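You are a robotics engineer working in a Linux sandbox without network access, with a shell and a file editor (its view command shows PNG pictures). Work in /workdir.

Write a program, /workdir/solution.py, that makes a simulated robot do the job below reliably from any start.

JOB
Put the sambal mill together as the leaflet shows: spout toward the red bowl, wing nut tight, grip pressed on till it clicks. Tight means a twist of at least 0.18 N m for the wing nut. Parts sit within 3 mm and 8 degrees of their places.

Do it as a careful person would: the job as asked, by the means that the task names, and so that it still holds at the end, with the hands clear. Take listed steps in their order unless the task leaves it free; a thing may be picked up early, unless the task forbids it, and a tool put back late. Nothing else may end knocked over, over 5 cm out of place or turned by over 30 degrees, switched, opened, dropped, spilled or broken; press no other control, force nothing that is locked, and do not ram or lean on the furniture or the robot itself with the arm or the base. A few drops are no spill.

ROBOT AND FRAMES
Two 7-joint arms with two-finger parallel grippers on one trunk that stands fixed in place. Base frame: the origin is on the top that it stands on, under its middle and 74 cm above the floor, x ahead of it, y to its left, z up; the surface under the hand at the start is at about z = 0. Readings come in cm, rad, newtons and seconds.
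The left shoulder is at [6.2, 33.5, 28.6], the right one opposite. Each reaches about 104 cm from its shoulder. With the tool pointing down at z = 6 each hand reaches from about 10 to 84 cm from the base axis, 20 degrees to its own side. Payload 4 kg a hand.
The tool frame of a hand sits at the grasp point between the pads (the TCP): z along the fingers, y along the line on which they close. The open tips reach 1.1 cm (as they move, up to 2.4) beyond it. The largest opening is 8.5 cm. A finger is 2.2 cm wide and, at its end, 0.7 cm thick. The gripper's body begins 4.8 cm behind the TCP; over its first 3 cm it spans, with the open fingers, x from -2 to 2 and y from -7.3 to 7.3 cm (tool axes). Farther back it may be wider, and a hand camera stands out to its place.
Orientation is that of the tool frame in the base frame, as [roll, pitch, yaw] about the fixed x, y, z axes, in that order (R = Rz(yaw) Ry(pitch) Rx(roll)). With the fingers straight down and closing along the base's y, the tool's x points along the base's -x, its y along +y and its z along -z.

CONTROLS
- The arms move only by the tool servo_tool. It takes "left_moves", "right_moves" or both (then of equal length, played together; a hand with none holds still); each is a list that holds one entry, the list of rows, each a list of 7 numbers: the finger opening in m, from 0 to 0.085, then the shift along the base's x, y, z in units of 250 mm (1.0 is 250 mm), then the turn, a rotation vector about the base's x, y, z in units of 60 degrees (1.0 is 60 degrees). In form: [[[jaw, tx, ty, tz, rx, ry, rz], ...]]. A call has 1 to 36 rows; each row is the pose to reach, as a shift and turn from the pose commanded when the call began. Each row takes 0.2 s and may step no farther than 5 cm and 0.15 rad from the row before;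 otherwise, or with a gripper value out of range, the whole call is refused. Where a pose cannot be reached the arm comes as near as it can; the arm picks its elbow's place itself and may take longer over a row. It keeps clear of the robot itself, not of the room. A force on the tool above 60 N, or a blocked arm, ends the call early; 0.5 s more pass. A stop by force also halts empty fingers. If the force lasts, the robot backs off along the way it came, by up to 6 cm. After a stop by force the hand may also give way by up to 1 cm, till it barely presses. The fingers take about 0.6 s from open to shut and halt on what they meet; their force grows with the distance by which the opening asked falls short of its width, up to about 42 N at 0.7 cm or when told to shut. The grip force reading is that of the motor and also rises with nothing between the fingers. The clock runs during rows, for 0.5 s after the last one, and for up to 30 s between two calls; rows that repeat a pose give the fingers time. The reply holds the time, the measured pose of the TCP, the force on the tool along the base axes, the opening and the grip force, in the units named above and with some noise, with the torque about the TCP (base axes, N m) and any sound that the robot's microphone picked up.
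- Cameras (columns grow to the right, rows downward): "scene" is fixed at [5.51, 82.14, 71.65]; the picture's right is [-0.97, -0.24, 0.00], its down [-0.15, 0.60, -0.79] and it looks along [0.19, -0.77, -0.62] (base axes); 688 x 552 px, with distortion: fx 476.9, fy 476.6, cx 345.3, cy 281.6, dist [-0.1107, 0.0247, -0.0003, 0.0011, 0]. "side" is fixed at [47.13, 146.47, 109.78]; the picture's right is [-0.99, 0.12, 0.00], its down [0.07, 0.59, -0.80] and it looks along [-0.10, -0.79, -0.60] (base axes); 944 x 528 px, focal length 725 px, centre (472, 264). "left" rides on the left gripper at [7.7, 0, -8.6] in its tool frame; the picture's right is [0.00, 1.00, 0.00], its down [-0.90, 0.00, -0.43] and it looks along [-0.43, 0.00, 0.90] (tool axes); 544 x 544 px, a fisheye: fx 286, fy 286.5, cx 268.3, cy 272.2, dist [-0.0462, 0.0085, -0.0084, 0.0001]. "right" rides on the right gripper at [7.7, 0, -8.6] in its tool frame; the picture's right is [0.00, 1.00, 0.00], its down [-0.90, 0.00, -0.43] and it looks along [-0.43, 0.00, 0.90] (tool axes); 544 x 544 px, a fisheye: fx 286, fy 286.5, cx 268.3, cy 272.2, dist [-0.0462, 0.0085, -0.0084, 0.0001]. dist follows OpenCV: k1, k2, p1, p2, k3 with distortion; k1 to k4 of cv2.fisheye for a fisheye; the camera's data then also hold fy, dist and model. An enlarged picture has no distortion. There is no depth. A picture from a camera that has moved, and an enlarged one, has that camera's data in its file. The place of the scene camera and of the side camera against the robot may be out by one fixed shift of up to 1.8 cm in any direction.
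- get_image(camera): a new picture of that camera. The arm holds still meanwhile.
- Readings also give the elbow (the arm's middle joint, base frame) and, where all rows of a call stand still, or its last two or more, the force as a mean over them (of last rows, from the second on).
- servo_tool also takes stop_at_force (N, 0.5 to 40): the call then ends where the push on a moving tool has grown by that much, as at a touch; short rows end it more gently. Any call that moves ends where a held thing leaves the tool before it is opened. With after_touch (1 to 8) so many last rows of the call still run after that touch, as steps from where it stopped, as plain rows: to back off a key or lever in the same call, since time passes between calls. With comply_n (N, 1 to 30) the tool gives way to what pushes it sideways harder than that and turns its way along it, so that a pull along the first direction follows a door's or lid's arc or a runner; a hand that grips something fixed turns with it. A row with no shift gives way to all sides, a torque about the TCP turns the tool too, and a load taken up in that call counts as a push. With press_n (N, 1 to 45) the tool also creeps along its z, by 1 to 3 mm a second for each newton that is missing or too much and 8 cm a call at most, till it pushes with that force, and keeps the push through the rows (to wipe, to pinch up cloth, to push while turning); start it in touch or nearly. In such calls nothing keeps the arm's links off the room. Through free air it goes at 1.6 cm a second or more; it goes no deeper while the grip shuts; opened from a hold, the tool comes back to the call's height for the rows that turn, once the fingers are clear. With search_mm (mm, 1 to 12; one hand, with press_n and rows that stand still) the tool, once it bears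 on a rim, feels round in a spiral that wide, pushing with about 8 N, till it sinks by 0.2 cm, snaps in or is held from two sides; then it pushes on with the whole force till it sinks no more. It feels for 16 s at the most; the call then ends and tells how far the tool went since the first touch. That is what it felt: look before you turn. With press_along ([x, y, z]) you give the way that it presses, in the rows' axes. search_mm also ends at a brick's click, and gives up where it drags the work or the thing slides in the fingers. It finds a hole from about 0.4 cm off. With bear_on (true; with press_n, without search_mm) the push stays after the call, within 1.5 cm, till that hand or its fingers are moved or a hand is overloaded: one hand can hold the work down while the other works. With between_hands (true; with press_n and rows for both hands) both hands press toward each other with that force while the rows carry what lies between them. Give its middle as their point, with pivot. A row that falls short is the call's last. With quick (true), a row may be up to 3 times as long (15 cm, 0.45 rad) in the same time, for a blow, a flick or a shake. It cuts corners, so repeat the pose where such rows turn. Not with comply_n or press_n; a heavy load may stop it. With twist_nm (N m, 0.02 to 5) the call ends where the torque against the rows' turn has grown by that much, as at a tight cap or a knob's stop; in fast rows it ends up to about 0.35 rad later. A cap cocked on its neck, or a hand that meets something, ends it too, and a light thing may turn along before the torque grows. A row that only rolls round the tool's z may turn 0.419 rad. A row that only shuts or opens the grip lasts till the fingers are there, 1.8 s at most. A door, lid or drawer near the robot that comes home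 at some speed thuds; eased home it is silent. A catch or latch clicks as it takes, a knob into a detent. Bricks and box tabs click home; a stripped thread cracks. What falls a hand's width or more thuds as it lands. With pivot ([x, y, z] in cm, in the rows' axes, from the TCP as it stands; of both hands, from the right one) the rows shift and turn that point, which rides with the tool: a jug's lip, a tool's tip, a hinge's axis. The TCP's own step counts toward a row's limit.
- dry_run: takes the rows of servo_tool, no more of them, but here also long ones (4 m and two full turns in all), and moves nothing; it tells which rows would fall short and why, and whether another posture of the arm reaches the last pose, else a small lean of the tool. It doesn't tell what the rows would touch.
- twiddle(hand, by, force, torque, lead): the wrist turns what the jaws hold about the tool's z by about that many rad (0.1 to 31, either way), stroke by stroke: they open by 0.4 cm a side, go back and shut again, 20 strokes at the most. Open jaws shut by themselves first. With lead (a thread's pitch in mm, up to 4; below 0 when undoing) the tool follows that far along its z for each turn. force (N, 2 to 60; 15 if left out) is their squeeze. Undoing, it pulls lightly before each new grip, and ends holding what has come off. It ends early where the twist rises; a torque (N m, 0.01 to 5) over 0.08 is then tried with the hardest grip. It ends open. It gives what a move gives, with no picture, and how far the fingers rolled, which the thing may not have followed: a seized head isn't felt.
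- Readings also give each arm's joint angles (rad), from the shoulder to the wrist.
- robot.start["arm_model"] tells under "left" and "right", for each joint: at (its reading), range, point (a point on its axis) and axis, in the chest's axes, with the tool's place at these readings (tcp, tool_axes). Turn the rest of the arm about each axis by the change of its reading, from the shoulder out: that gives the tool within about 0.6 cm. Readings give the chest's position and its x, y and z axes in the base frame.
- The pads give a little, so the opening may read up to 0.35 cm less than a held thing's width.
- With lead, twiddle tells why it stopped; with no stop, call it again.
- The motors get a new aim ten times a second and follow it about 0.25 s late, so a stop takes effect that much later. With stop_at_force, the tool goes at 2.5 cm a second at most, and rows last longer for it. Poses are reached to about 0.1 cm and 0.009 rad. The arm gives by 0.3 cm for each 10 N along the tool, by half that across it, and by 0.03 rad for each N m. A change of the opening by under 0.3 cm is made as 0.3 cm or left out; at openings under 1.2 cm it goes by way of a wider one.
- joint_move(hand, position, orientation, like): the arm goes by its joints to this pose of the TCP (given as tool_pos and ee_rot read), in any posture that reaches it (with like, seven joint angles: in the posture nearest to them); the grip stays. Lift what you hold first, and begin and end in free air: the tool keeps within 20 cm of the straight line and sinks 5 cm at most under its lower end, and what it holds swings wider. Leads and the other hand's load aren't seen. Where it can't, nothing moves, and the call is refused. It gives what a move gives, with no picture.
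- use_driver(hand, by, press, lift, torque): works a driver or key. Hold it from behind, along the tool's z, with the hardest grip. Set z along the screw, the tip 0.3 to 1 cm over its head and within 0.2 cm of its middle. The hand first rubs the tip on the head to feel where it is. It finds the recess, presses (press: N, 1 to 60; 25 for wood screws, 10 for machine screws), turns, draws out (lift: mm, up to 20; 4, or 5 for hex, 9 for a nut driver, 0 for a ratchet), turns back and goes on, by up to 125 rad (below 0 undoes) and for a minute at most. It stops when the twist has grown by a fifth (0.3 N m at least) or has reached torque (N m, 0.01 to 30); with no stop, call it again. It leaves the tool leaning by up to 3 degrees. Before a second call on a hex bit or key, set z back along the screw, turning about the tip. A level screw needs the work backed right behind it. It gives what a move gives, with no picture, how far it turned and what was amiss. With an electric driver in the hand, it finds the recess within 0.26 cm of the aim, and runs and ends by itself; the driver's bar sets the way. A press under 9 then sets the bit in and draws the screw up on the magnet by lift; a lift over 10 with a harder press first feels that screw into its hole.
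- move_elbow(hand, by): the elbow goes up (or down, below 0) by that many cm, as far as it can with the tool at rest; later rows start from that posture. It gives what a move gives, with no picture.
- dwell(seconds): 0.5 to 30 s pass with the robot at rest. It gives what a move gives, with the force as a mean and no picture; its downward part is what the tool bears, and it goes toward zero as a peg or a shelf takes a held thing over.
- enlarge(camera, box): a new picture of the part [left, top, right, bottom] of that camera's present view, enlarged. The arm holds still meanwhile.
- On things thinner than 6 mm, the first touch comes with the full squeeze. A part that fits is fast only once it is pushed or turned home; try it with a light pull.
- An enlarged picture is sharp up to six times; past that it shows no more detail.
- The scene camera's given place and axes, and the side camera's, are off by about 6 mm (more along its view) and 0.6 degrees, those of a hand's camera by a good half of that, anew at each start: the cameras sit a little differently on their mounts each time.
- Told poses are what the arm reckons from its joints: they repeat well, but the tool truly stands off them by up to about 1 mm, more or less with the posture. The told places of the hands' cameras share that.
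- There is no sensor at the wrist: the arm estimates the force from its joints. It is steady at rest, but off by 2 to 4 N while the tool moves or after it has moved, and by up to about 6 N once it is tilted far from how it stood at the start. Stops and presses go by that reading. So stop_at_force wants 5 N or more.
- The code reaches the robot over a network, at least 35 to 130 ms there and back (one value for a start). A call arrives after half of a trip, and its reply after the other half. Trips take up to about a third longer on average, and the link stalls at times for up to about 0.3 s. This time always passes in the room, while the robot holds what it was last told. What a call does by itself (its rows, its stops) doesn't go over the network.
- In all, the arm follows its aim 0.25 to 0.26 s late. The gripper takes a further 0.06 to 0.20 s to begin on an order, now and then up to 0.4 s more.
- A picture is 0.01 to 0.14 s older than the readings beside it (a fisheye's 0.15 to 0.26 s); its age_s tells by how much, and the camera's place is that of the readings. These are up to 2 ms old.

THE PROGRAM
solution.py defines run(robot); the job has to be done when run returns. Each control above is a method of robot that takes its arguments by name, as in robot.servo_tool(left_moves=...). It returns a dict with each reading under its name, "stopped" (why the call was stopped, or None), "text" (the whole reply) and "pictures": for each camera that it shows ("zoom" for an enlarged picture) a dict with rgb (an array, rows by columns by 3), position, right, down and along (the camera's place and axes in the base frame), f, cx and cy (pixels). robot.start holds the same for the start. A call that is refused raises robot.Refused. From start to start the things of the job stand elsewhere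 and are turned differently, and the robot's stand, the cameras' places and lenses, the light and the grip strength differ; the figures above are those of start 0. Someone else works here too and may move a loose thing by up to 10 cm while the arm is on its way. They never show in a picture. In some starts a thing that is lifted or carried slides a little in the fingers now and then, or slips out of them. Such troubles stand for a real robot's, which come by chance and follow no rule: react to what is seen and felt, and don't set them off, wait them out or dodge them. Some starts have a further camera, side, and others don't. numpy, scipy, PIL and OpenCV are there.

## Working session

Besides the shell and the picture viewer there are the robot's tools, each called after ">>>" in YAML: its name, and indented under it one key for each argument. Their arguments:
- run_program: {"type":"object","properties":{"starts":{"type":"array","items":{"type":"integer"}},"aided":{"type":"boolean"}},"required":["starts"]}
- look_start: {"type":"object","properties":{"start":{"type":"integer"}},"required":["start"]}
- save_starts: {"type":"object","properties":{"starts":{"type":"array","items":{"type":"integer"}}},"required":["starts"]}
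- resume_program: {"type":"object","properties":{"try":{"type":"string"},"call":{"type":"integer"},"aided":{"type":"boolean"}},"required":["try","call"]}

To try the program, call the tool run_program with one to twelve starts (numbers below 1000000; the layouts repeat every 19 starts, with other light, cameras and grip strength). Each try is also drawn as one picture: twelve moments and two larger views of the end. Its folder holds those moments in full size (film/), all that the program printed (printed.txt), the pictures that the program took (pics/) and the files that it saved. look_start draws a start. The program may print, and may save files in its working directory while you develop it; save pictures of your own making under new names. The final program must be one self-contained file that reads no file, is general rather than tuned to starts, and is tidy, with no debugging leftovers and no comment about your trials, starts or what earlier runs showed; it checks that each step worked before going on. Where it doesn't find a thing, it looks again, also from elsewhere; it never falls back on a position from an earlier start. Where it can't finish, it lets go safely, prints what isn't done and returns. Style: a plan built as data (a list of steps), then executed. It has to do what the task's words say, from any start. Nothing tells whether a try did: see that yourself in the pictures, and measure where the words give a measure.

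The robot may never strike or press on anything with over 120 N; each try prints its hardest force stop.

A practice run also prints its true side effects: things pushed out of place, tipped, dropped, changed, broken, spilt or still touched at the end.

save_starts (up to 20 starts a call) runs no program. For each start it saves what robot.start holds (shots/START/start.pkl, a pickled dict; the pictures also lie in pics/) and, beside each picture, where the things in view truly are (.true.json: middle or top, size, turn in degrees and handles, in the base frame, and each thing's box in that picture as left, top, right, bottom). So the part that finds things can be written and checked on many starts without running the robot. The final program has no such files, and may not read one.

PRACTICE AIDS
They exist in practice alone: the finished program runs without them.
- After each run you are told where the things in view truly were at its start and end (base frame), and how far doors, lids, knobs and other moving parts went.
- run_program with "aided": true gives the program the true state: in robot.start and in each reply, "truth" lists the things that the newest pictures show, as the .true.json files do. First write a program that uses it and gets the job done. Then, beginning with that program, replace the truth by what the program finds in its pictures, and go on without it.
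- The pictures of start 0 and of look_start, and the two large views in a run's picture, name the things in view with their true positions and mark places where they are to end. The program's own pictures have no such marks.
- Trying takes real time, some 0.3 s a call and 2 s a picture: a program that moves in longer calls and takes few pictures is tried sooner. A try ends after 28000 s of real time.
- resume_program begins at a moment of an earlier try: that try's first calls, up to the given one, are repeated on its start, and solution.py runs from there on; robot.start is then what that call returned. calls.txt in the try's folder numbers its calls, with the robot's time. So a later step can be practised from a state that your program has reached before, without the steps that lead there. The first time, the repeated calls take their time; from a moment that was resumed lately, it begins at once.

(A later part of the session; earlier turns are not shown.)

```bash
cd /workdir && cat src/80_cell.py src/85_moves.py
```

```text
# ---------------------------------------------------------------- the two hands and what they know

TABLE = wall(np.zeros(3), UP)
LENS_DOUBT = (0.3, 0.3, 0.3, 0.006, 0.006, 0.006)


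class Cell:
    """The robot's hands, and where everything round them is."""

    def __init__(self, robot):
        self.robot = robot
        readings = dict(robot.start)
        self.hands = [Hand(robot, side, readings) for side in ("left", "right")]
        self.hands[0].other, self.hands[1].other = self.hands[::-1]
        self.fixtures = list(TRUNK)
        self.places = {}
        self.mounted = [MILL]
        self.last_seen = {}
        self.searching = False    # whether things may stand on the table that are not among the places
        self.failed = []          # (hand, joints) from which a pick or a look came to nothing
        self.twist = 0.0          # what the wing nut has been found to bear

    def posts(self):
        """The feet of the spindle and of the crank's pin."""
        return [self.places[MILL][:3, 3]] + ([apply(self.places[CRANK], CRANK_PIN)] if CRANK in self.mounted else [])

    def on_post(self, place):
        """Whether a part at this place is on or over a post."""
        return bool(place[2, 3] > 4 and any(np.linalg.norm(place[:2, 3] - post[:2]) < 3 for post in self.posts()))

    def lose(self, part, place=None):
        self.last_seen[part] = self.places.pop(part, place)
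        self.mounted = [thing for thing in self.mounted if thing is not part]

    def shunned(self, hand, joints):
        """How near these postures are to those from which something came to nothing."""
        return sum(np.exp(-np.sum((joints - old) ** 2, axis=1)) for other, old in self.failed if other is hand)

    def obstacles(self, things, without=()):
        return [obstacle for thing in things if thing in self.places and thing not in without
                for obstacle in thing.obstacles(self.places[thing])]

    def surroundings(self, without=()):
        return self.fixtures + [padded(TABLE, 9.5)] * self.searching + self.obstacles(self.places, without)

    def screens(self, thing):
        """The shapes that may hide the thing's edges."""
        found = [(other.shape, pose) for other, pose in self.places.items() if other is not thing
                 and (thing not in self.places or np.linalg.norm(pose[:2, 3] - self.places[thing][:2, 3]) < 16)]
        return found + [(hand.part.shape, hand.load) for hand in self.hands if hand.part not in (None, thing)]

    def travel(self, hand, joints):
        """Take a hand through free air to a posture."""
        if np.abs(joints - hand.joints).max() < 0.01:
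            return
        obstacles = [TABLE] + self.surroundings() + hand.other.arm.obstacles(hand.other.joints)
        refused = []
        for attempt, extra in enumerate((0, 120, 120, 300) + (120, 300) * 4):
            if attempt > 3 + len(refused):
                break
            for posture in find_route(hand.arm, hand.joints, joints, hand.carried, obstacles, extra, refused):
                try:
                    hand.swing(posture)
                except Trouble:
                    refused.append((hand.joints, posture))
                    break
                if hand.stopped:
                    raise Trouble(f"the {hand.side} arm was stopped: {hand.stopped}")
                if posture is joints:
                    return
        raise NoWay(f"the {hand.side} arm has no free way")

    def park(self, hand):
        """Take a hand high up and to its own side."""
        side = np.sign(hand.arm.shoulder[1])
        tools = np.array([[frame(hand.arm.shoulder, side * turn * DEG) @ pointing_down((out, 0, 14), 0)]
                          for turn in (25, 0, 50, 75, -15, 100) for out in (32, 24)])
        joints, merit = rate_moves(hand.arm, tools, hand.carried, [TABLE], [padded(o, 4) for o in self.surroundings()])
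        if not merit.any():
            raise NoWay(f"the {hand.side} arm has no room to wait in")
        self.travel(hand, joints[np.argmax((merit > 0) * (merit + 3 - np.arange(len(merit)) * 0.15))])

    def make_room(self, hand):
        """Get the other hand out of this one's way."""
        try:
            self.park(hand.other)
        except NoWay:
            self.park(hand)
            self.park(hand.other)

    def take_view(self, hand, tools, merits, avoid=()):
        """Go to the best of some viewpoints that can be reached."""
        obstacles = self.surroundings() + hand.other.arm.obstacles(hand.other.joints) + list(avoid)
        order = np.argsort(-merits)
        for first in range(0, len(order), 60):
            some = order[first:first + 60]
            joints, merit = rate_moves(hand.arm, tools[some, None], hand.carried, [padded(TABLE, 4)],
                                       [padded(obstacle, 2) for obstacle in obstacles])
            effort = np.linalg.norm((joints - hand.joints) * JOINT_WEIGHTS, axis=1)
            for k in np.argsort(0.3 * effort + 4 * self.shunned(hand, joints) - merit - merits[some] - 99 * (merit > 0))[:4]:
                if merit[k] > 0:
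                    try:
                        self.travel(hand, joints[k])
                    except NoWay:
                        continue
                    hand.call("dwell", seconds=0.5)
                    return
        raise NoWay(f"the {hand.side} camera finds no place to look from")

    def calibrate(self, hand):
        """Find where the camera truly sits on the hand, from three views of the mill; give the whole views."""
        mill, close, wide = self.places[MILL], [], []
        towards = bearing(mill[:3, 3] - hand.arm.shoulder)
        for turn, elevation in ((-100, 50), (0, 75), (100, 50)):
            turns = np.array([0, 15, -15, 30, -30, 50, -50])
            tools = viewpoints(apply(mill, (0, 0, 9)), towards + (turn + turns) * DEG,
                               (elevation, elevation + 12), (27, 34), [0])
            self.take_view(hand, tools, -0.1 * np.arange(len(tools)))
            close.append(hand.look(apply(mill, MILL.outline())))
            wide.append(hand.look())
        mill = search(MILL.shape, mill, close, 2.0, np.arange(-6, 7, 3) * DEG)[0]
        for slack in (1.2, 0.6, 0.3):
            fit = refine(MILL.shape, mill, close, slack=slack, camera_doubt=LENS_DOUBT)
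            mill, hand.lens.fix = fit.pose, hand.lens.fix @ fit.fixes[0]
        if fit.support < 0.55:
            hand.lens.fix = np.eye(4)
            raise Trouble("the mill base does not look as it should")
        self.places[MILL] = mill
        return wide

    def free_hands(self, target):
        return sorted((hand for hand in self.hands if not hand.part), key=lambda hand: np.linalg.norm(hand.arm.shoulder - target))

    def shares_seen(self, points, tools, blockers):
        """For each tool pose, the share of the points that its camera would show."""
        blockers = np.vstack([blockers] + [carry(place, thing.balls()) for thing, place in self.places.items()
                                           if thing.bulk and np.linalg.norm(place[:2, 3] - points.mean(axis=0)[:2]) > 5])
        cameras = tools @ MOUNT
        rays = unit(points - cameras[:, None, :3, 3]) @ cameras[:, :3, :3]
        clear = [in_sight(camera[:3, 3], points, blockers) for camera in cameras]
        return np.mean((rays[..., 2] > 0.7) & (rays[..., 1] < 0.15) & clear, axis=1)

    def camera_over(self, points, anew=False):
        """A hand whose camera looks down on the points, moved there if need be; None if there is no such place."""
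        points, target = points[::1 + len(points) // 150], points.mean(axis=0)
        for hand in [] if anew else self.free_hands(target):
            ray = (hand.pose @ MOUNT)[:3, 3] - target
            if np.linalg.norm(ray) < min(55, 1.35 * ray[2]) and self.shares_seen(points, hand.pose[None], hand.blockers) > 0.97:
                return hand
        tools = viewpoints(target, AROUND[::2], (85, 65, 50), (40, 50), [0])
        return self.aim_camera(points, tools, -(tools @ MOUNT)[:, 2, 2])

    def another_view(self, points, views):
        """The views, and an enlarged picture of the points from a side that they do not show yet."""
        target = points.mean(axis=0)
        tools = viewpoints(target, AROUND, (38, 50, 70), (26, 34), [0])
        alike = unit((tools @ MOUNT)[:, :3, 3] - target) @ unit(np.array([view.eye for view in views]) - target).T
        hand = self.aim_camera(points, tools, -5 * np.maximum(alike.max(axis=1), 0.5))
        return views + ([hand.look(points)] if hand else [])

    def aim_camera(self, points, tools, merits):
        """Take a free hand to a tool pose of high merit that shows the points well; give that hand, or None."""
        for hand in self.free_hands(points.mean(axis=0)):
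            try:
                self.make_room(hand)
                seen = self.shares_seen(points, tools, np.vstack([hand.blockers[:-len(TRUNK_BALLS) - 9], TRUNK_BALLS]))
                self.take_view(hand, tools, 8 * seen + merits)
                return hand
            except NoWay:
                continue
        return None


# ---------------------------------------------------------------- picking parts up and putting them down

BACK_OFF = 9.0
SPARE, LOOSE = 1.5, 0.8       # how much wider than the part the jaws open, to take it and to leave it
TOUCH = 7.0                   # the force that counts as meeting something


@dataclass
class Transfer:
    """A way to take a part from where it is to a goal."""
    hand: Hand
    hold: Hold
    start: np.ndarray     # the joints just short of the part


def backed(tools, distance):
    return tools @ frame((0, 0, -distance))


def rate_puts(cell, hand, part, hold, goals, rise, onto, swing=0.0):
    """Judge coming down on each goal from rise above, turning by swing there, and backing off."""
    tools = goals @ hold.tool
    path = [shifted(tools, rise * UP), shifted(tools, rise / 2 * UP), tools, backed(tools, BACK_OFF)]
    path += [goals @ frame(yaw=turn) @ hold.tool for turn in np.linspace(0, swing, 1 + int(np.ceil(abs(swing) / 0.7)))[1:]]
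    return rate_moves(hand.arm, np.stack(path, 1), hand_balls(hold.width + LOOSE), [TABLE] + cell.obstacles(onto, [part]),
                      cell.surroundings([part] + onto) + [hand.other.arm.column])


def can_put(cell, hand, goals, rise, swing):
    """Whether the held part can be put on the mill at one of the goals."""
    hold = Hold(inverse(hand.held), hand.span, 0)
    return rate_puts(cell, hand, hand.part, hold, goals, rise, cell.mounted, swing)[1].any()


def plan_transfer(cell, part, choices, goals, rise, onto, swing=0.0):
    """The best hand and hold to take the part to one of the goals, or None."""
    place = cell.places[part]
    under = [PEG_BOARD] * (part in (SPACER, WASHER)) + cell.mounted * cell.on_post(place)
    best = (0.0, None)
    for hand, width in itertools.product(cell.hands, sorted({hold.width for hold in choices})):
        some = [hold for hold in choices if hold.width == width]
        tools = place @ np.array([hold.tool for hold in some])
        picks = np.stack([backed(tools, BACK_OFF), backed(tools, BACK_OFF / 2), tools, shifted(tools, BACK_OFF * UP)], 1)
        starts, merit = rate_moves(hand.arm, picks, hand_balls(width + SPARE), [TABLE] + cell.obstacles(under, [part]),
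                                   cell.surroundings([part] + under) + [hand.other.arm.column])
        merit = (merit > 0) * (merit + 6 - [hold.cost for hold in some] - 1.5 * np.minimum(cell.shunned(hand, starts), 2))
        for k in np.argsort(-merit):
            if merit[k] <= 0 or merit[k] + 3 <= best[0] + 0.15:
                break
            end = rate_puts(cell, hand, part, some[k], goals, rise, onto, swing)[1].max(initial=0)
            if end > 0 and merit[k] + end > best[0]:
                best = (merit[k] + end, Transfer(hand, some[k], starts[k]))
    return best[1]


def sight(cell, hand, part):
    """Measure where a loose part stands, and make sure that it is still there."""
    place, screens = cell.places[part], cell.screens(part)
    can_turn = bool(part.period or place[2, 2] < 0.99)
    view = hand.look(np.vstack([apply(shifted(place, by), part.outline()) for by in ((1, 1, 0), (-1, -1, 0))]))
    fit = refine(part.shape, place, [view], (1, 1, 0.03, 0, 0, 0.2 * can_turn), 0.6, screens)
    if fit.support < 0.5:
        cell.lose(part)
        raise Trouble(f"the {part.name} is no longer where it was")
    cell.places[part] = shifted(fit.pose, (place[2, 3] - fit.pose[2, 3]) * UP)


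def grasp(cell, part, transfer):
    """Close in on the part, looking again on the way, and shut the fingers on it."""
    hand, hold = transfer.hand, transfer.hold
    cell.make_room(hand)
    hand.set_jaw(hold.width + SPARE)
    cell.failed.append((hand, transfer.start))
    cell.travel(hand, transfer.start)
    hand.call("dwell", seconds=0.5)
    for back in (5.5, 2.5, 0.0):
        sight(cell, hand, part)
        hand.go(backed(cell.places[part] @ hold.tool, back), 0.4, stop_at_force=TOUCH + 2)
    sight(cell, hand, part)
    hand.set_jaw(hold.width - 1.0)
    hand.part, hand.held, hand.span, hand.doubtful = part, inverse(hand.pose) @ cell.places.pop(part), hold.width, False
    hand.check_grip()
    cell.failed.pop()
    return hand


def pick_up(cell, part, transfer):
    lift(cell, grasp(cell, part, transfer))
    return transfer.hand


def lift(cell, hand):
    """Raise the held part off the table, or off the post that it is on."""
    threaded = cell.on_post(hand.load)
    rise = SPINDLE_TOP + 3 - hand.load[2, 3] if threaded else BACK_OFF
    if threaded:
        done = hand.shift(max(rise, 0) * UP, 0.4, stop_at_force=20)
    else:
        done = hand.shift(2.0 * UP, 0.5) and hand.shift((rise - 2.0) * UP, 2.0)
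    hand.check_grip()
    if not done:
        raise Trouble(f"the {hand.part.name} did not come up: {hand.stopped}")


def lower(hand, height, pace=0.2):
    """Lower the held part to a height or until it meets something; give the height that it has then."""
    hand.shift((height - hand.load[2, 3]) * UP, pace, stop_at_force=TOUCH)
    hand.check_grip()
    return hand.load[2, 3]


def let_go(cell, hand, place):
    """Open the fingers and back away from the part, which stays at place."""
    part, hand.part = hand.part, None
    cell.places[part] = place
    hand.set_jaw(hand.span + LOOSE)
    back_away(hand)


def back_away(hand):
    hand.shift(-BACK_OFF * hand.pose[:3, 2], 1.5)


def hover(cell, hand, goals, rise, onto, swing=0.0):
    """Carry the held part to rise above the best of the goals; give that goal."""
    joints, merit = rate_puts(cell, hand, hand.part, Hold(inverse(hand.held), hand.span, 0), goals, rise, onto, swing)
    if not merit.any():
        raise Trouble(f"the {hand.part.name} cannot be put there as it is held")
    cell.travel(hand, joints[merit.argmax()])
    hand.check_grip()
    return goals[merit.argmax()]


def free_spots(cell, part, near, rests):
    """Poses for the part, resting in the given ways, on clear and easily reached places of the table."""
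    spots = FLOOR_PLAN[::8, ::8][table_round(cell.places[MILL], 12)[::8, ::8]]
    reach = np.array([np.linalg.norm(spots[:, :2] - hand.arm.shoulder[:2], axis=1) for hand in cell.hands])
    spots = spots[(reach.min(axis=0) > 14) & np.any((reach > 31) & (reach < 58), axis=0)]
    room = np.min([obstacle(spots + z * UP) for obstacle in cell.surroundings([part]) for z in (1, 8)], axis=0)
    room -= max(np.linalg.norm(apply(rest, part.outline())[:, :2], axis=1).max() for rest in rests)
    order = np.argsort(np.linalg.norm(spots - near, axis=1) - 8 * np.minimum(room, 8))
    return np.reshape([frame(spots[k], yaw) @ rest for k in order[room[order] > 2][:6] for yaw in AROUND[::2] for rest in rests],
                      (-1, 4, 4))


def ways_to_rest(part, pose):
    """Groups of ways to leave a part on the table, the best first: upright, about to fall upright, on its side, as it is."""
    tilt = tilt_of(pose) / DEG
    groups = [[shifted(part.resting(*tip), gap * UP) for tip in sorted({(turn, 0), (-turn, 0), (0, turn), (0, -turn)})]
              for turn, gap in ((0, 0), (0, 0.9), (20, 0.3), (31, 0.3), (35, 0.3), (38, 0.3), (20, 0.9), (31, 0.9), (38, 0.9))
              if turn < max(tilt - 40, 1)]
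    sideways = [(way * pitch, roll) for pitch, roll in part.falls for way in (1, -1) if pitch < 180]
    return groups + [[part.resting(*tip) for tip in group] for group in (sideways, part.falls) if tilt > 45]


def set_down(cell, hand, goals):
    """Put the held part on the table, at one of the goals."""
    part, goal = hand.part, hover(cell, hand, goals, 5.0, [])
    lower(hand, goal[2, 3] + 2.5, 0.5)
    if lower(hand, goal[2, 3] - 0.45, 0.12) > goal[2, 3] + 2.4:
        raise Trouble(f"the {part.name} met something above the table")
    let_go(cell, hand, goal)
    if hand.doubtful or tilt_of(goal) > 0.1 or goal[2, 3] > 0.1:
        cell.lose(part)


def put_aside(cell, hand):
    """Put the held part down wherever that can be done."""
    cell.make_room(hand)
    hold = Hold(inverse(hand.held), hand.span, 0)
    for rests in ways_to_rest(hand.part, frame(pitch=np.pi)):
        spots = free_spots(cell, hand.part, hand.load[:3, 3], rests)
        if rate_puts(cell, hand, hand.part, hold, spots, 5.0, [])[1].any():
            return set_down(cell, hand, spots)
    raise Trouble(f"there is no place to put the {hand.part.name} down")


def stage(cell, part):
    """Move a part to where it is easier to take; tell whether that could be done.

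    One that has fallen over is set upright, or nearer to that.
    """
    place = cell.places[part]
    fallen = bool(tilt_of(place) > 45 * DEG)
    choices = [*part.holds, *part.spare_holds, *level_holds(part, place) * fallen]
    for rests in ways_to_rest(part, place):
        spots = free_spots(cell, part, place[:3, 3], rests)
        transfer = plan_transfer(cell, part, choices, spots, 5.0, [])
        if transfer:
            hand = pick_up(cell, part, transfer)
            hand.doubtful = fallen
            set_down(cell, hand, spots)
            return True
    return False


def neighbours(cell, part):
    """The loose parts that may keep the fingers from a part, the nearest first."""
    spot = part.foot(cell.places[part]) + UP
    gaps = {other: min(obstacle(spot) for obstacle in cell.obstacles([other]))
            for other in loose_parts(cell) if other is not part and other in cell.places}
    return sorted((other for other in gaps if gaps[other] < 8), key=gaps.get)


def take(cell, part, goals, rise, swing=0.0):
    """Get the part into a hand so that it can be put at one of the goals, by way of the table if need be."""
    for hand in cell.hands:
        if hand.part is part:
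            if not hand.doubtful and can_put(cell, hand, goals, rise, swing):
                return hand
            put_aside(cell, hand)
    for _ in range(5):
        find(cell, part)
        transfer = plan_transfer(cell, part, part.holds, goals, rise, cell.mounted, swing)
        if transfer:
            return pick_up(cell, part, transfer)
        if not any(stage(cell, one) for one in [part] + neighbours(cell, part)):
            cell.lose(part)
            raise Trouble(f"neither hand can get at the {part.name}")
    raise Trouble(f"the {part.name} cannot be taken in a way that suits the mill")
```

```bash
cd /workdir && cat src/90_steps.py src/95_plan.py
```

```text
# ---------------------------------------------------------------- putting parts on the mill

HOVER = 3.0
BOSS_TOP = 8.05
DOWN = [0, 0, -1]
CAMERA_PLAY = (0.08, 0.08, 0.08, 0, 0, 0)     # how far a calibrated camera may still be from its told place


@dataclass
class Seat:
    """Where a part belongs."""
    part: Part
    place: np.ndarray            # in the frame of the base
    base: Thing = MILL           # any other than the mill is free to turn on the spindle
    post: Thing = MILL           # what it slides onto
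    top: float = SPINDLE_TOP     # the post's height in its own frame
    swing: float = 0.0           # how far it may have to be turned on the post; it then goes on at any angle
    drop: float = 0.0            # how far above its place the fingers have to leave it


def post_watcher(cell, hand, goal, top, swing):
    """Bring the other hand's camera to where it sees the held part and the post from the side."""
    mouth = np.r_[goal[:2, 3], top]
    focus = np.vstack([along(mouth - 1.2 * UP, mouth, 16)] + ([apply(hand.load, hand.part.outline())] if hand.part else []))
    tools = viewpoints(mouth + UP, AROUND, (18, 32), (28, 38, 50), (-12, -25))
    eyes = (tools @ MOUNT)[:, :3, 3]
    blockers = np.vstack([hand.arm.balls(hand.joints, hand.width), TRUNK_BALLS])
    seen = np.array([in_sight(eye, focus, blockers).mean() for eye in eyes])
    across = np.cross(*(unit((eye - mouth) * (1, 1, 0)) for eye in (eyes, (hand.pose @ MOUNT)[:3, 3])))
    merits = 5 * seen * np.linalg.norm(across, axis=1) - np.linalg.norm(eyes - mouth, axis=1) / 25
    seated = [goal @ frame(yaw=turn) @ inverse(hand.held) for turn in {0, swing / 2, swing} if hand.part]
    needed = [obstacle for tool in seated for back in (0, BACK_OFF)
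              for obstacle in hand.arm.obstacles(hand.arm.joints(backed(tool, back)))]
    hand.other.set_jaw(OPEN)
    cell.take_view(hand.other, tools, merits, needed)


def both_views(hand, points):
    return [one.look(points) for one in (hand, hand.other)]


def measure(cell, hand, seat, mouth, slid=False):
    """Measure with both cameras how the part sits in the fingers, against the post in the same pictures."""
    part, guess = hand.part, hand.load
    views = both_views(hand, np.vstack([apply(guess, part.outline()), mouth + 1.5 * np.vstack([np.eye(3), -np.eye(3)])]))
    screens = [(thing.shape, cell.places[thing]) for thing in cell.mounted]

    def fitted(guess, slack):
        doubt = slack * np.array([1, 1, 1, 0.15, 0.15, 0.15 * bool(part.period)])
        return refine(part.shape, guess, views, doubt, slack, screens, CAMERA_PLAY, (seat.post.shape, cell.places[seat.post]))

    fit = fitted(guess, 0.35)
    if slid or fit.support < SURE:
        pads, home = hand.pose[:3, [0, 2, 1]].T, apply(hand.pose, fingertip(hand.span) * UP - UP)
        widest, reach, steps, tried = (24, 1.2, 8, 1) if fit.support > SURE else (72, 2.6, 13, 3)
        found = [search(part.shape, nudged(frame(home), np.r_[0, 0, 0, turn * DEG * pads[2]]) @ shifted(guess, -home),
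                        views, reach, steps=steps, screens=screens, plane=pads) for turn in range(-widest, widest + 1, 6)]
        fits = [fitted(pose, 0.5) for pose, _ in sorted(found, key=lambda one: one[1])[-tried:]]
        fit = max(fit, *fits, key=lambda fit: fit.support)
    if fit.support < CLEAR:
        fit = max(fit, fitted(fitted(fit.pose, 1.2).pose, 0.35), key=lambda fit: fit.support)
    if fit.support < SURE:
        hand.doubtful = True
        raise Trouble(f"the {part.name} is not to be seen where the fingers should hold it")
    hand.held = inverse(hand.pose) @ fit.pose


def follow_base(cell, hand, seat, goal):
    """Measure how the seat's base stands turned on the spindle; give the goal turned with it."""
    base, place = seat.base, cell.places[seat.base]
    if base is MILL:
        return goal
    views, screens = both_views(hand, apply(place, base.outline()[-32:] * 1.15)), cell.screens(base)
    guess = search(base.shape, place, views, 0.2, np.arange(-30, 30, 2) * DEG, 2, screens)[0]
    if seat.post is base:
        fit = refine(base.shape, frame(place[:3, 3], yaw_of(guess)), views, (0, 0, 0.1, 0, 0, 0.1), 0.5, screens)
    else:
        fit = refine(base.shape, guess, views, (0.1, 0.1, 0.1, 0, 0, 0.1), 0.3, screens, CAMERA_PLAY)
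    cell.places[base] = place @ frame(yaw=wrap(yaw_of(fit.pose) - yaw_of(place), base.period))
    return cell.places[base] @ inverse(place) @ goal


def line_up(cell, hand, seat, goal, height):
    """Bring the held part over its post, just above a height."""
    def rise_to(gap):
        hand.go(shifted(goal, (height + gap - goal[2, 3]) * UP) @ inverse(hand.held), 0.5, stop_at_force=TOUCH + 5)

    rise_to(0.8)
    measure(cell, hand, seat, np.r_[goal[:2, 3], height])
    rise_to(0.35)


def present(cell, seat):
    """Fetch the part and hold it just above its post; give the hand and the part's goal."""
    turns = AROUND if seat.swing else seat.part.turns()
    goals = np.array([cell.places[seat.base] @ seat.place @ frame(seat.drop * UP, turn) for turn in turns])
    top = cell.places[seat.post][2, 3] + seat.top
    rise = top + HOVER - goals[0, 2, 3]
    hand = take(cell, seat.part, goals, rise, seat.swing)
    goal = shifted(hover(cell, hand, goals, rise, cell.mounted, seat.swing), -seat.drop * UP)
    post_watcher(cell, hand, goal, top, seat.swing)
    goal = follow_base(cell, hand, seat, goal)
    as_taken = hand.load
    measure(cell, hand, seat, np.r_[goal[:2, 3], top], slid=True)
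    if np.any(np.abs(difference(as_taken, hand.load)) > (0.5,) * 3 + (0.1,) * 3):
        if not can_put(cell, hand, shifted(goal, seat.drop * UP)[None], rise, seat.swing):
            hand.doubtful = True
            raise Trouble(f"the {seat.part.name} has slid too far in the fingers")
    line_up(cell, hand, seat, goal, top)
    return hand, goal


def press_rows(hand, steps, force, **options):
    """Run rows that shift and turn the held part while it is pressed down; give how far it sank."""
    before = hand.load[2, 3]
    hand.play(steps, press_n=force, press_along=DOWN, **options)
    hand.check_grip()
    return before - hand.load[2, 3]


def feel_in(hand):
    """Feel round for the hole with a part that is caught on an edge; tell whether it sank."""
    return press_rows(hand, np.zeros((2, 6)), 7.0, search_mm=2.5) > 0.4


def twist_in(hand, turns, sink):
    """Press the held part down and turn it by small steps until it has sunk by so much; tell whether it did."""
    before = hand.load[2, 3]
    for turn in turns:
        pivot = [float(v) for v in hand.load[:3, 3] - hand.pose[:3, 3]]
        press_rows(hand, np.arange(1, 4)[:, None] * (0, 0, 0, 0, 0, turn / 3), 5.0, pivot=pivot)
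        if hand.load[2, 3] < before - sink:
            return True
    return False


def work_loose(hand, seat, goal):
    """Try to get a part past whatever has stopped it above its seat; tell whether it sank."""
    height = hand.load[2, 3]
    if seat.swing and abs(height - BOSS_TOP) < 0.3:
        return twist_in(hand, [seat.swing / 14] * 14, 0.35)
    if seat.swing and height < BOSS_TOP:
        return twist_in(hand, np.array([-3, -3, -3, 9, 3]) * DEG, 0.2)
    return feel_in(hand)


def is_seated(place, goal, drop=0.0):
    off = place[:3, 3] - goal[:3, 3]
    return np.hypot(*off[:2]) < 0.4 and -0.35 < off[2] < 0.25 + drop and tilt_of(place) < (8 + 15 * drop) * DEG


def slide_on(cell, seat):
    """Slide a part down its post to its seat."""
    find(cell, seat.part)
    if seat.part in cell.places and is_home(cell, seat, cell.places[seat.part], seat.drop):
        return cell.mounted.append(seat.part)
    hand, goal = present(cell, seat)
    for _ in range(8):
        lower(hand, goal[2, 3] + (seat.drop or -0.2))
        if not is_seated(hand.load, goal, seat.drop) and work_loose(hand, seat, goal):
            continue
        measure(cell, hand, seat, hand.load[:3, 3])
        if not seat.part.period:
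            goal = frame(goal[:3, 3], yaw_of(hand.load))
        if is_seated(hand.load, goal, seat.drop):
            return leave(cell, hand, seat, goal)
        height = hand.load[2, 3]
        hand.shift(0.8 * UP, 0.3)
        goal = follow_base(cell, hand, seat, goal)
        line_up(cell, hand, seat, goal, height)
    raise Trouble(f"the {seat.part.name} does not go down to its seat")


def is_home(cell, seat, place, drop):
    """Whether a part that is left at this place is on its seat, or within drop above it."""
    goal = cell.places[seat.base] @ seat.place
    return is_seated(place, goal, drop + 0.15) and (seat.part is not PAN or abs(wrap(yaw_of(place) - yaw_of(goal))) < 6 * DEG)


def inspect(cell, hand, seat, drop):
    """Check with both cameras, if need be from several places, that the part is on its seat or within drop above it."""
    part, guess, screens = seat.part, cell.places[seat.part], cell.screens(seat.part)
    for watcher in (None, hand, hand.other, hand):
        if watcher:
            cell.failed.append((watcher.other, watcher.other.joints))
            post_watcher(cell, watcher, guess, guess[2, 3] + part.outline()[:, 2].max(), 0.0)
        views = both_views(hand, apply(guess, part.outline() * 1.2))
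        start = search(part.shape, guess, views, 0.2, np.arange(-45, 46, 5) * DEG, 2, screens)[0] if part is NUT else guess
        fit = refine(part.shape, start, views, (0.3, 0.3, 0.5, 0.05, 0.05, 0.1 * bool(part.period)), 0.6, screens)
        if part is GRIP and fit.support > SURE:
            hub = cell.places[CRANK][:3, 3]
            cell.places[CRANK] = frame(hub, bearing(fit.pose[:3, 3] - hub))
        if fit.support > 0.42 and is_home(cell, seat, fit.pose, drop):
            goal = cell.places[seat.base] @ seat.place
            turn = wrap(yaw_of(fit.pose) - yaw_of(goal), part.period or 2 * np.pi)
            cell.places[part] = goal @ frame(np.clip(fit.pose[2, 3] - goal[2, 3], 0, drop) * UP, turn)
            return
        if fit.support > SURE:
            cell.places[part] = fit.pose
            raise Trouble(f"the {part.name} is not on its seat")
    if part not in cell.mounted:
        cell.lose(part)
    raise Trouble(f"the {part.name} is not to be seen on its seat")


def leave(cell, hand, seat, goal):
    let_go(cell, hand, goal)
    inspect(cell, hand, seat, seat.drop)
    cell.mounted.append(seat.part)


# ---------------------------------------------------------------- the wing nut and the grip

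THREAD_START, PITCH = 20.3, 0.125
TIGHT = 0.18 + 0.07           # N m, with an allowance for the error of the arm's reading
SNUG = 0.3                    # the rise in that reading at which a stroke ends


def stroke(hand, share, rows, **options):
    """Turn the held nut by a share of half a turn, following its thread; give the share that it went."""
    before = yaw_of(hand.pose)
    hand.play(np.arange(1, rows + 1)[:, None] * (0, 0, -PITCH / 2, 0, 0, -np.pi) * share / rows, **options)
    return (wrap(before - yaw_of(hand.pose) - np.pi / 2) + np.pi / 2) / np.pi


def regrip(cell, hand):
    """Open the fingers, turn back by half a turn, square up with the spindle, and take the nut again."""
    hand.set_jaw(5.5)
    hand.play(np.arange(1, 23)[:, None] * (0, 0, 0, 0, 0, np.pi / 22))
    square = pointing_down(np.r_[cell.places[MILL][:2, 3], hand.aim[2]], yaw_of(hand.pose))
    if np.any(np.abs(difference(hand.pose, square)) > (0.12, 0.12, 1, 0.012, 0.012, 1)):
        hand.aim = np.r_[hand.pose[:2, 3], hand.aim[2]]
        place = frame(np.r_[square[:2, 3], hand.load[2, 3]], yaw_of(hand.load))
        hand.go(square)
        hand.held = inverse(square) @ place
    hand.set_jaw(hand.span - 1.0)
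    hand.check_grip()


def start_nut(cell, seat):
    """Turn the nut onto the thread until a light pull no longer lifts it."""
    hand, _ = present(cell, seat)
    if tilt_of(hand.held) < 175 * DEG or np.hypot(*inverse(hand.held)[:2, 3]) > 0.4:
        hand.doubtful = True
        raise Trouble("the wing nut sits askew in the fingers")
    for _ in range(3):
        if lower(hand, THREAD_START - 0.3, 0.1) > THREAD_START + 0.25:
            feel_in(hand)
        stroke(hand, 1, 22, press_n=4.0, press_along=DOWN)
        height = hand.load[2, 3]
        hand.shift(0.5 * UP, 0.1, stop_at_force=TOUCH)
        if hand.load[2, 3] < height + 0.25:
            cell.mounted.append(NUT)
            return regrip(cell, hand)
        stroke(hand, -1, 22)
    raise Trouble("the wing nut does not take the thread")


def twist(hand):
    """The mean torque about the vertical, with the arm at rest."""
    return np.mean([hand.call("dwell", seconds=0.5)[f"{hand.side}_moment"][2] for _ in range(6)])


def run_down(cell, hand, seat):
    """Turn the nut by half turns; wherever it resists, turn it a little further and measure the twist that it bears."""
    left = 1.0
    for _ in range(45):
        if left < 0.1:
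            regrip(cell, hand)
            left += 1
        far = hand.load[2, 3] > seat.place[2, 3] + 0.3
        left -= stroke(hand, left, int(np.ceil(min(left, 1) * (12 if far else 36))), twist_nm=SNUG)
        if hand.stopped:
            left -= stroke(hand, 0.08, 10)
            loaded = twist(hand)
            hand.set_jaw(hand.span + SPARE)
            cell.twist = loaded - twist(hand)
            if cell.twist > TIGHT:
                return print(f"The wing nut bears a twist of {cell.twist:.2f} N m.")
            hand.set_jaw(hand.span - 1.0)
    raise Trouble("the wing nut does not get tight")


def tighten_nut(cell, seat):
    """Run the nut down until it is tight, and check that it is on the washer."""
    hand = next((hand for hand in cell.hands if hand.part is NUT), None)
    if cell.twist < TIGHT:
        if not hand:
            transfer = plan_transfer(cell, NUT, NUT.holds, cell.places[NUT][None], HOVER, cell.mounted, seat.swing)
            if not transfer:
                raise Trouble("neither hand can turn the wing nut")
            hand = grasp(cell, NUT, transfer)
        run_down(cell, hand, seat)
        let_go(cell, hand, hand.load)
    inspect(cell, hand or cell.hands[0], seat, 0.0)


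def press_grip(cell, seat):
    """Press on the top of the grip with the shut fingertips until it snaps home."""
    top = cell.places[GRIP] @ frame(GRIP.outline()[:, 2].max() * UP)
    pushes = [hold for lean in (0, 18, -18, 32, -32)
              for hold in holds((0, 0, 0), 0.0, ALL_ROUND, lean, aside=1.1 * np.sign(lean), cost=abs(lean) / 20)]
    tools = top @ np.array([push.tool for push in pushes])
    paths = np.stack([shifted(tools, height * UP) for height in (5, 2, -1)], 1)
    rated = [rate_moves(hand.arm, paths, hand_balls(0.0), [TABLE], cell.surroundings([GRIP]) + [hand.other.arm.column])
             for hand in cell.hands]
    merits = np.array([(merit > 0) * (merit + 2 - [push.cost for push in pushes]) for _, merit in rated])
    if not merits.any():
        raise Trouble("neither hand can press on the grip")
    side, best = np.unravel_index(merits.argmax(), merits.shape)
    hand = cell.hands[side]
    cell.make_room(hand)
    hand.set_jaw(0.0)
    cell.travel(hand, rated[side][0][best])
    hand.go(shifted(tools[best], UP), 1.0, stop_at_force=TOUCH + 2)
    hand.shift(-2.0 * UP, 0.2, stop_at_force=TOUCH)
    for force in (15, 21, 27, 33, 40):
        hand.play(np.zeros((5, 6)), press_n=force, press_along=DOWN)
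        snapped = any("snap" in sound or "click" in sound for sound in hand.sounds + hand.other.sounds)
        if snapped:
            break
    hand.shift(6 * UP, 1.0)
    hand.set_jaw(OPEN)
    post_watcher(cell, hand, top, top[2, 3] - 3, 0.0)
    inspect(cell, hand, seat, 0.0)
    if not snapped:
        raise Trouble("the grip did not click")
# ---------------------------------------------------------------- the job

@dataclass
class Step:
    what: str
    action: object
    seat: Seat = None


NUT_SEAT = Seat(NUT, frame(19.46 * UP), swing=-205 * DEG)
GRIP_SEAT = Seat(GRIP, frame(CRANK_PIN + UP), base=CRANK, post=CRANK, top=3.0, drop=0.8)
PLAN = [
    Step("mill and parts found", survey),
    Step("pan on the boss, spout toward the bowl", slide_on, Seat(PAN, frame(5.5 * UP, 90 * DEG))),
    Step("lower burr on the boss", slide_on, Seat(LOWER_BURR, frame(5.86 * UP), swing=70 * DEG)),
    Step("brass spacer in the lower burr", slide_on, Seat(SPACER, frame(8.56 * UP), drop=0.8)),
    Step("upper burr on the spacer", slide_on, Seat(UPPER_BURR, frame(9.16 * UP, 90 * DEG))),
    Step("hopper on the upper burr", slide_on, Seat(HOPPER, frame(10.76 * UP))),
    Step("crank on the upper burr's hexagon", slide_on, Seat(CRANK, frame(7.8 * UP, 180 * DEG), base=UPPER_BURR)),
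    Step("nylon washer on the crank", slide_on, Seat(WASHER, frame(18.56 * UP))),
    Step("wing nut started on the thread", start_nut, NUT_SEAT),
    Step("wing nut tight", tighten_nut, NUT_SEAT),
    Step("grip on the crank's pin", slide_on, GRIP_SEAT),
    Step("grip pressed home", press_grip, GRIP_SEAT),
]
TRIES = 12


def recover(cell):
    """Get both hands into free air after a step went wrong."""
    for hand in cell.hands:
        if hand.part in cell.mounted:
            let_go(cell, hand, hand.load)
        elif hand.gripping:
            if hand.load[2, 3] < 5 or cell.on_post(hand.load):
                lift(cell, hand)
        else:
            if hand.part:
                cell.lose(hand.part, hand.load)
                hand.part = None
                hand.set_jaw(hand.span + LOOSE)
            if hand.pose[2, 3] < 12:
                back_away(hand)


def clear_hands(cell):
    """Put down whatever is still held, and take the hands away."""
    for hand in sorted(cell.hands, key=lambda hand: hand.part is None):
        try:
            recover(cell)
            if hand.part:
                put_aside(cell, hand)
            cell.park(hand)
        except Trouble as trouble:
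            print(f"Clearing the {hand.side} hand: {trouble}")


def run(robot):
    cell = Cell(robot)
    number, failures, troubled = 0, [0] * len(PLAN), False
    while number < len(PLAN) and failures[number] < TRIES:
        step = PLAN[number]
        try:
            if troubled:
                recover(cell)
            step.action(cell, step.seat)
            number, troubled = number + 1, False
            cell.failed.clear()
        except Trouble as trouble:
            print(f"{step.what}: {trouble}")
            failures[number], troubled = failures[number] + trouble.cost, True
            cell.failed += [(hand, hand.joints) for hand in cell.hands]
            number = min([number] + [k for k, earlier in enumerate(PLAN) if earlier.seat and earlier.seat.part not in cell.mounted])
    clear_hands(cell)
    print("Not done: " + "; ".join(step.what for step in PLAN[number:]) if number < len(PLAN) else "The mill is assembled.")
```

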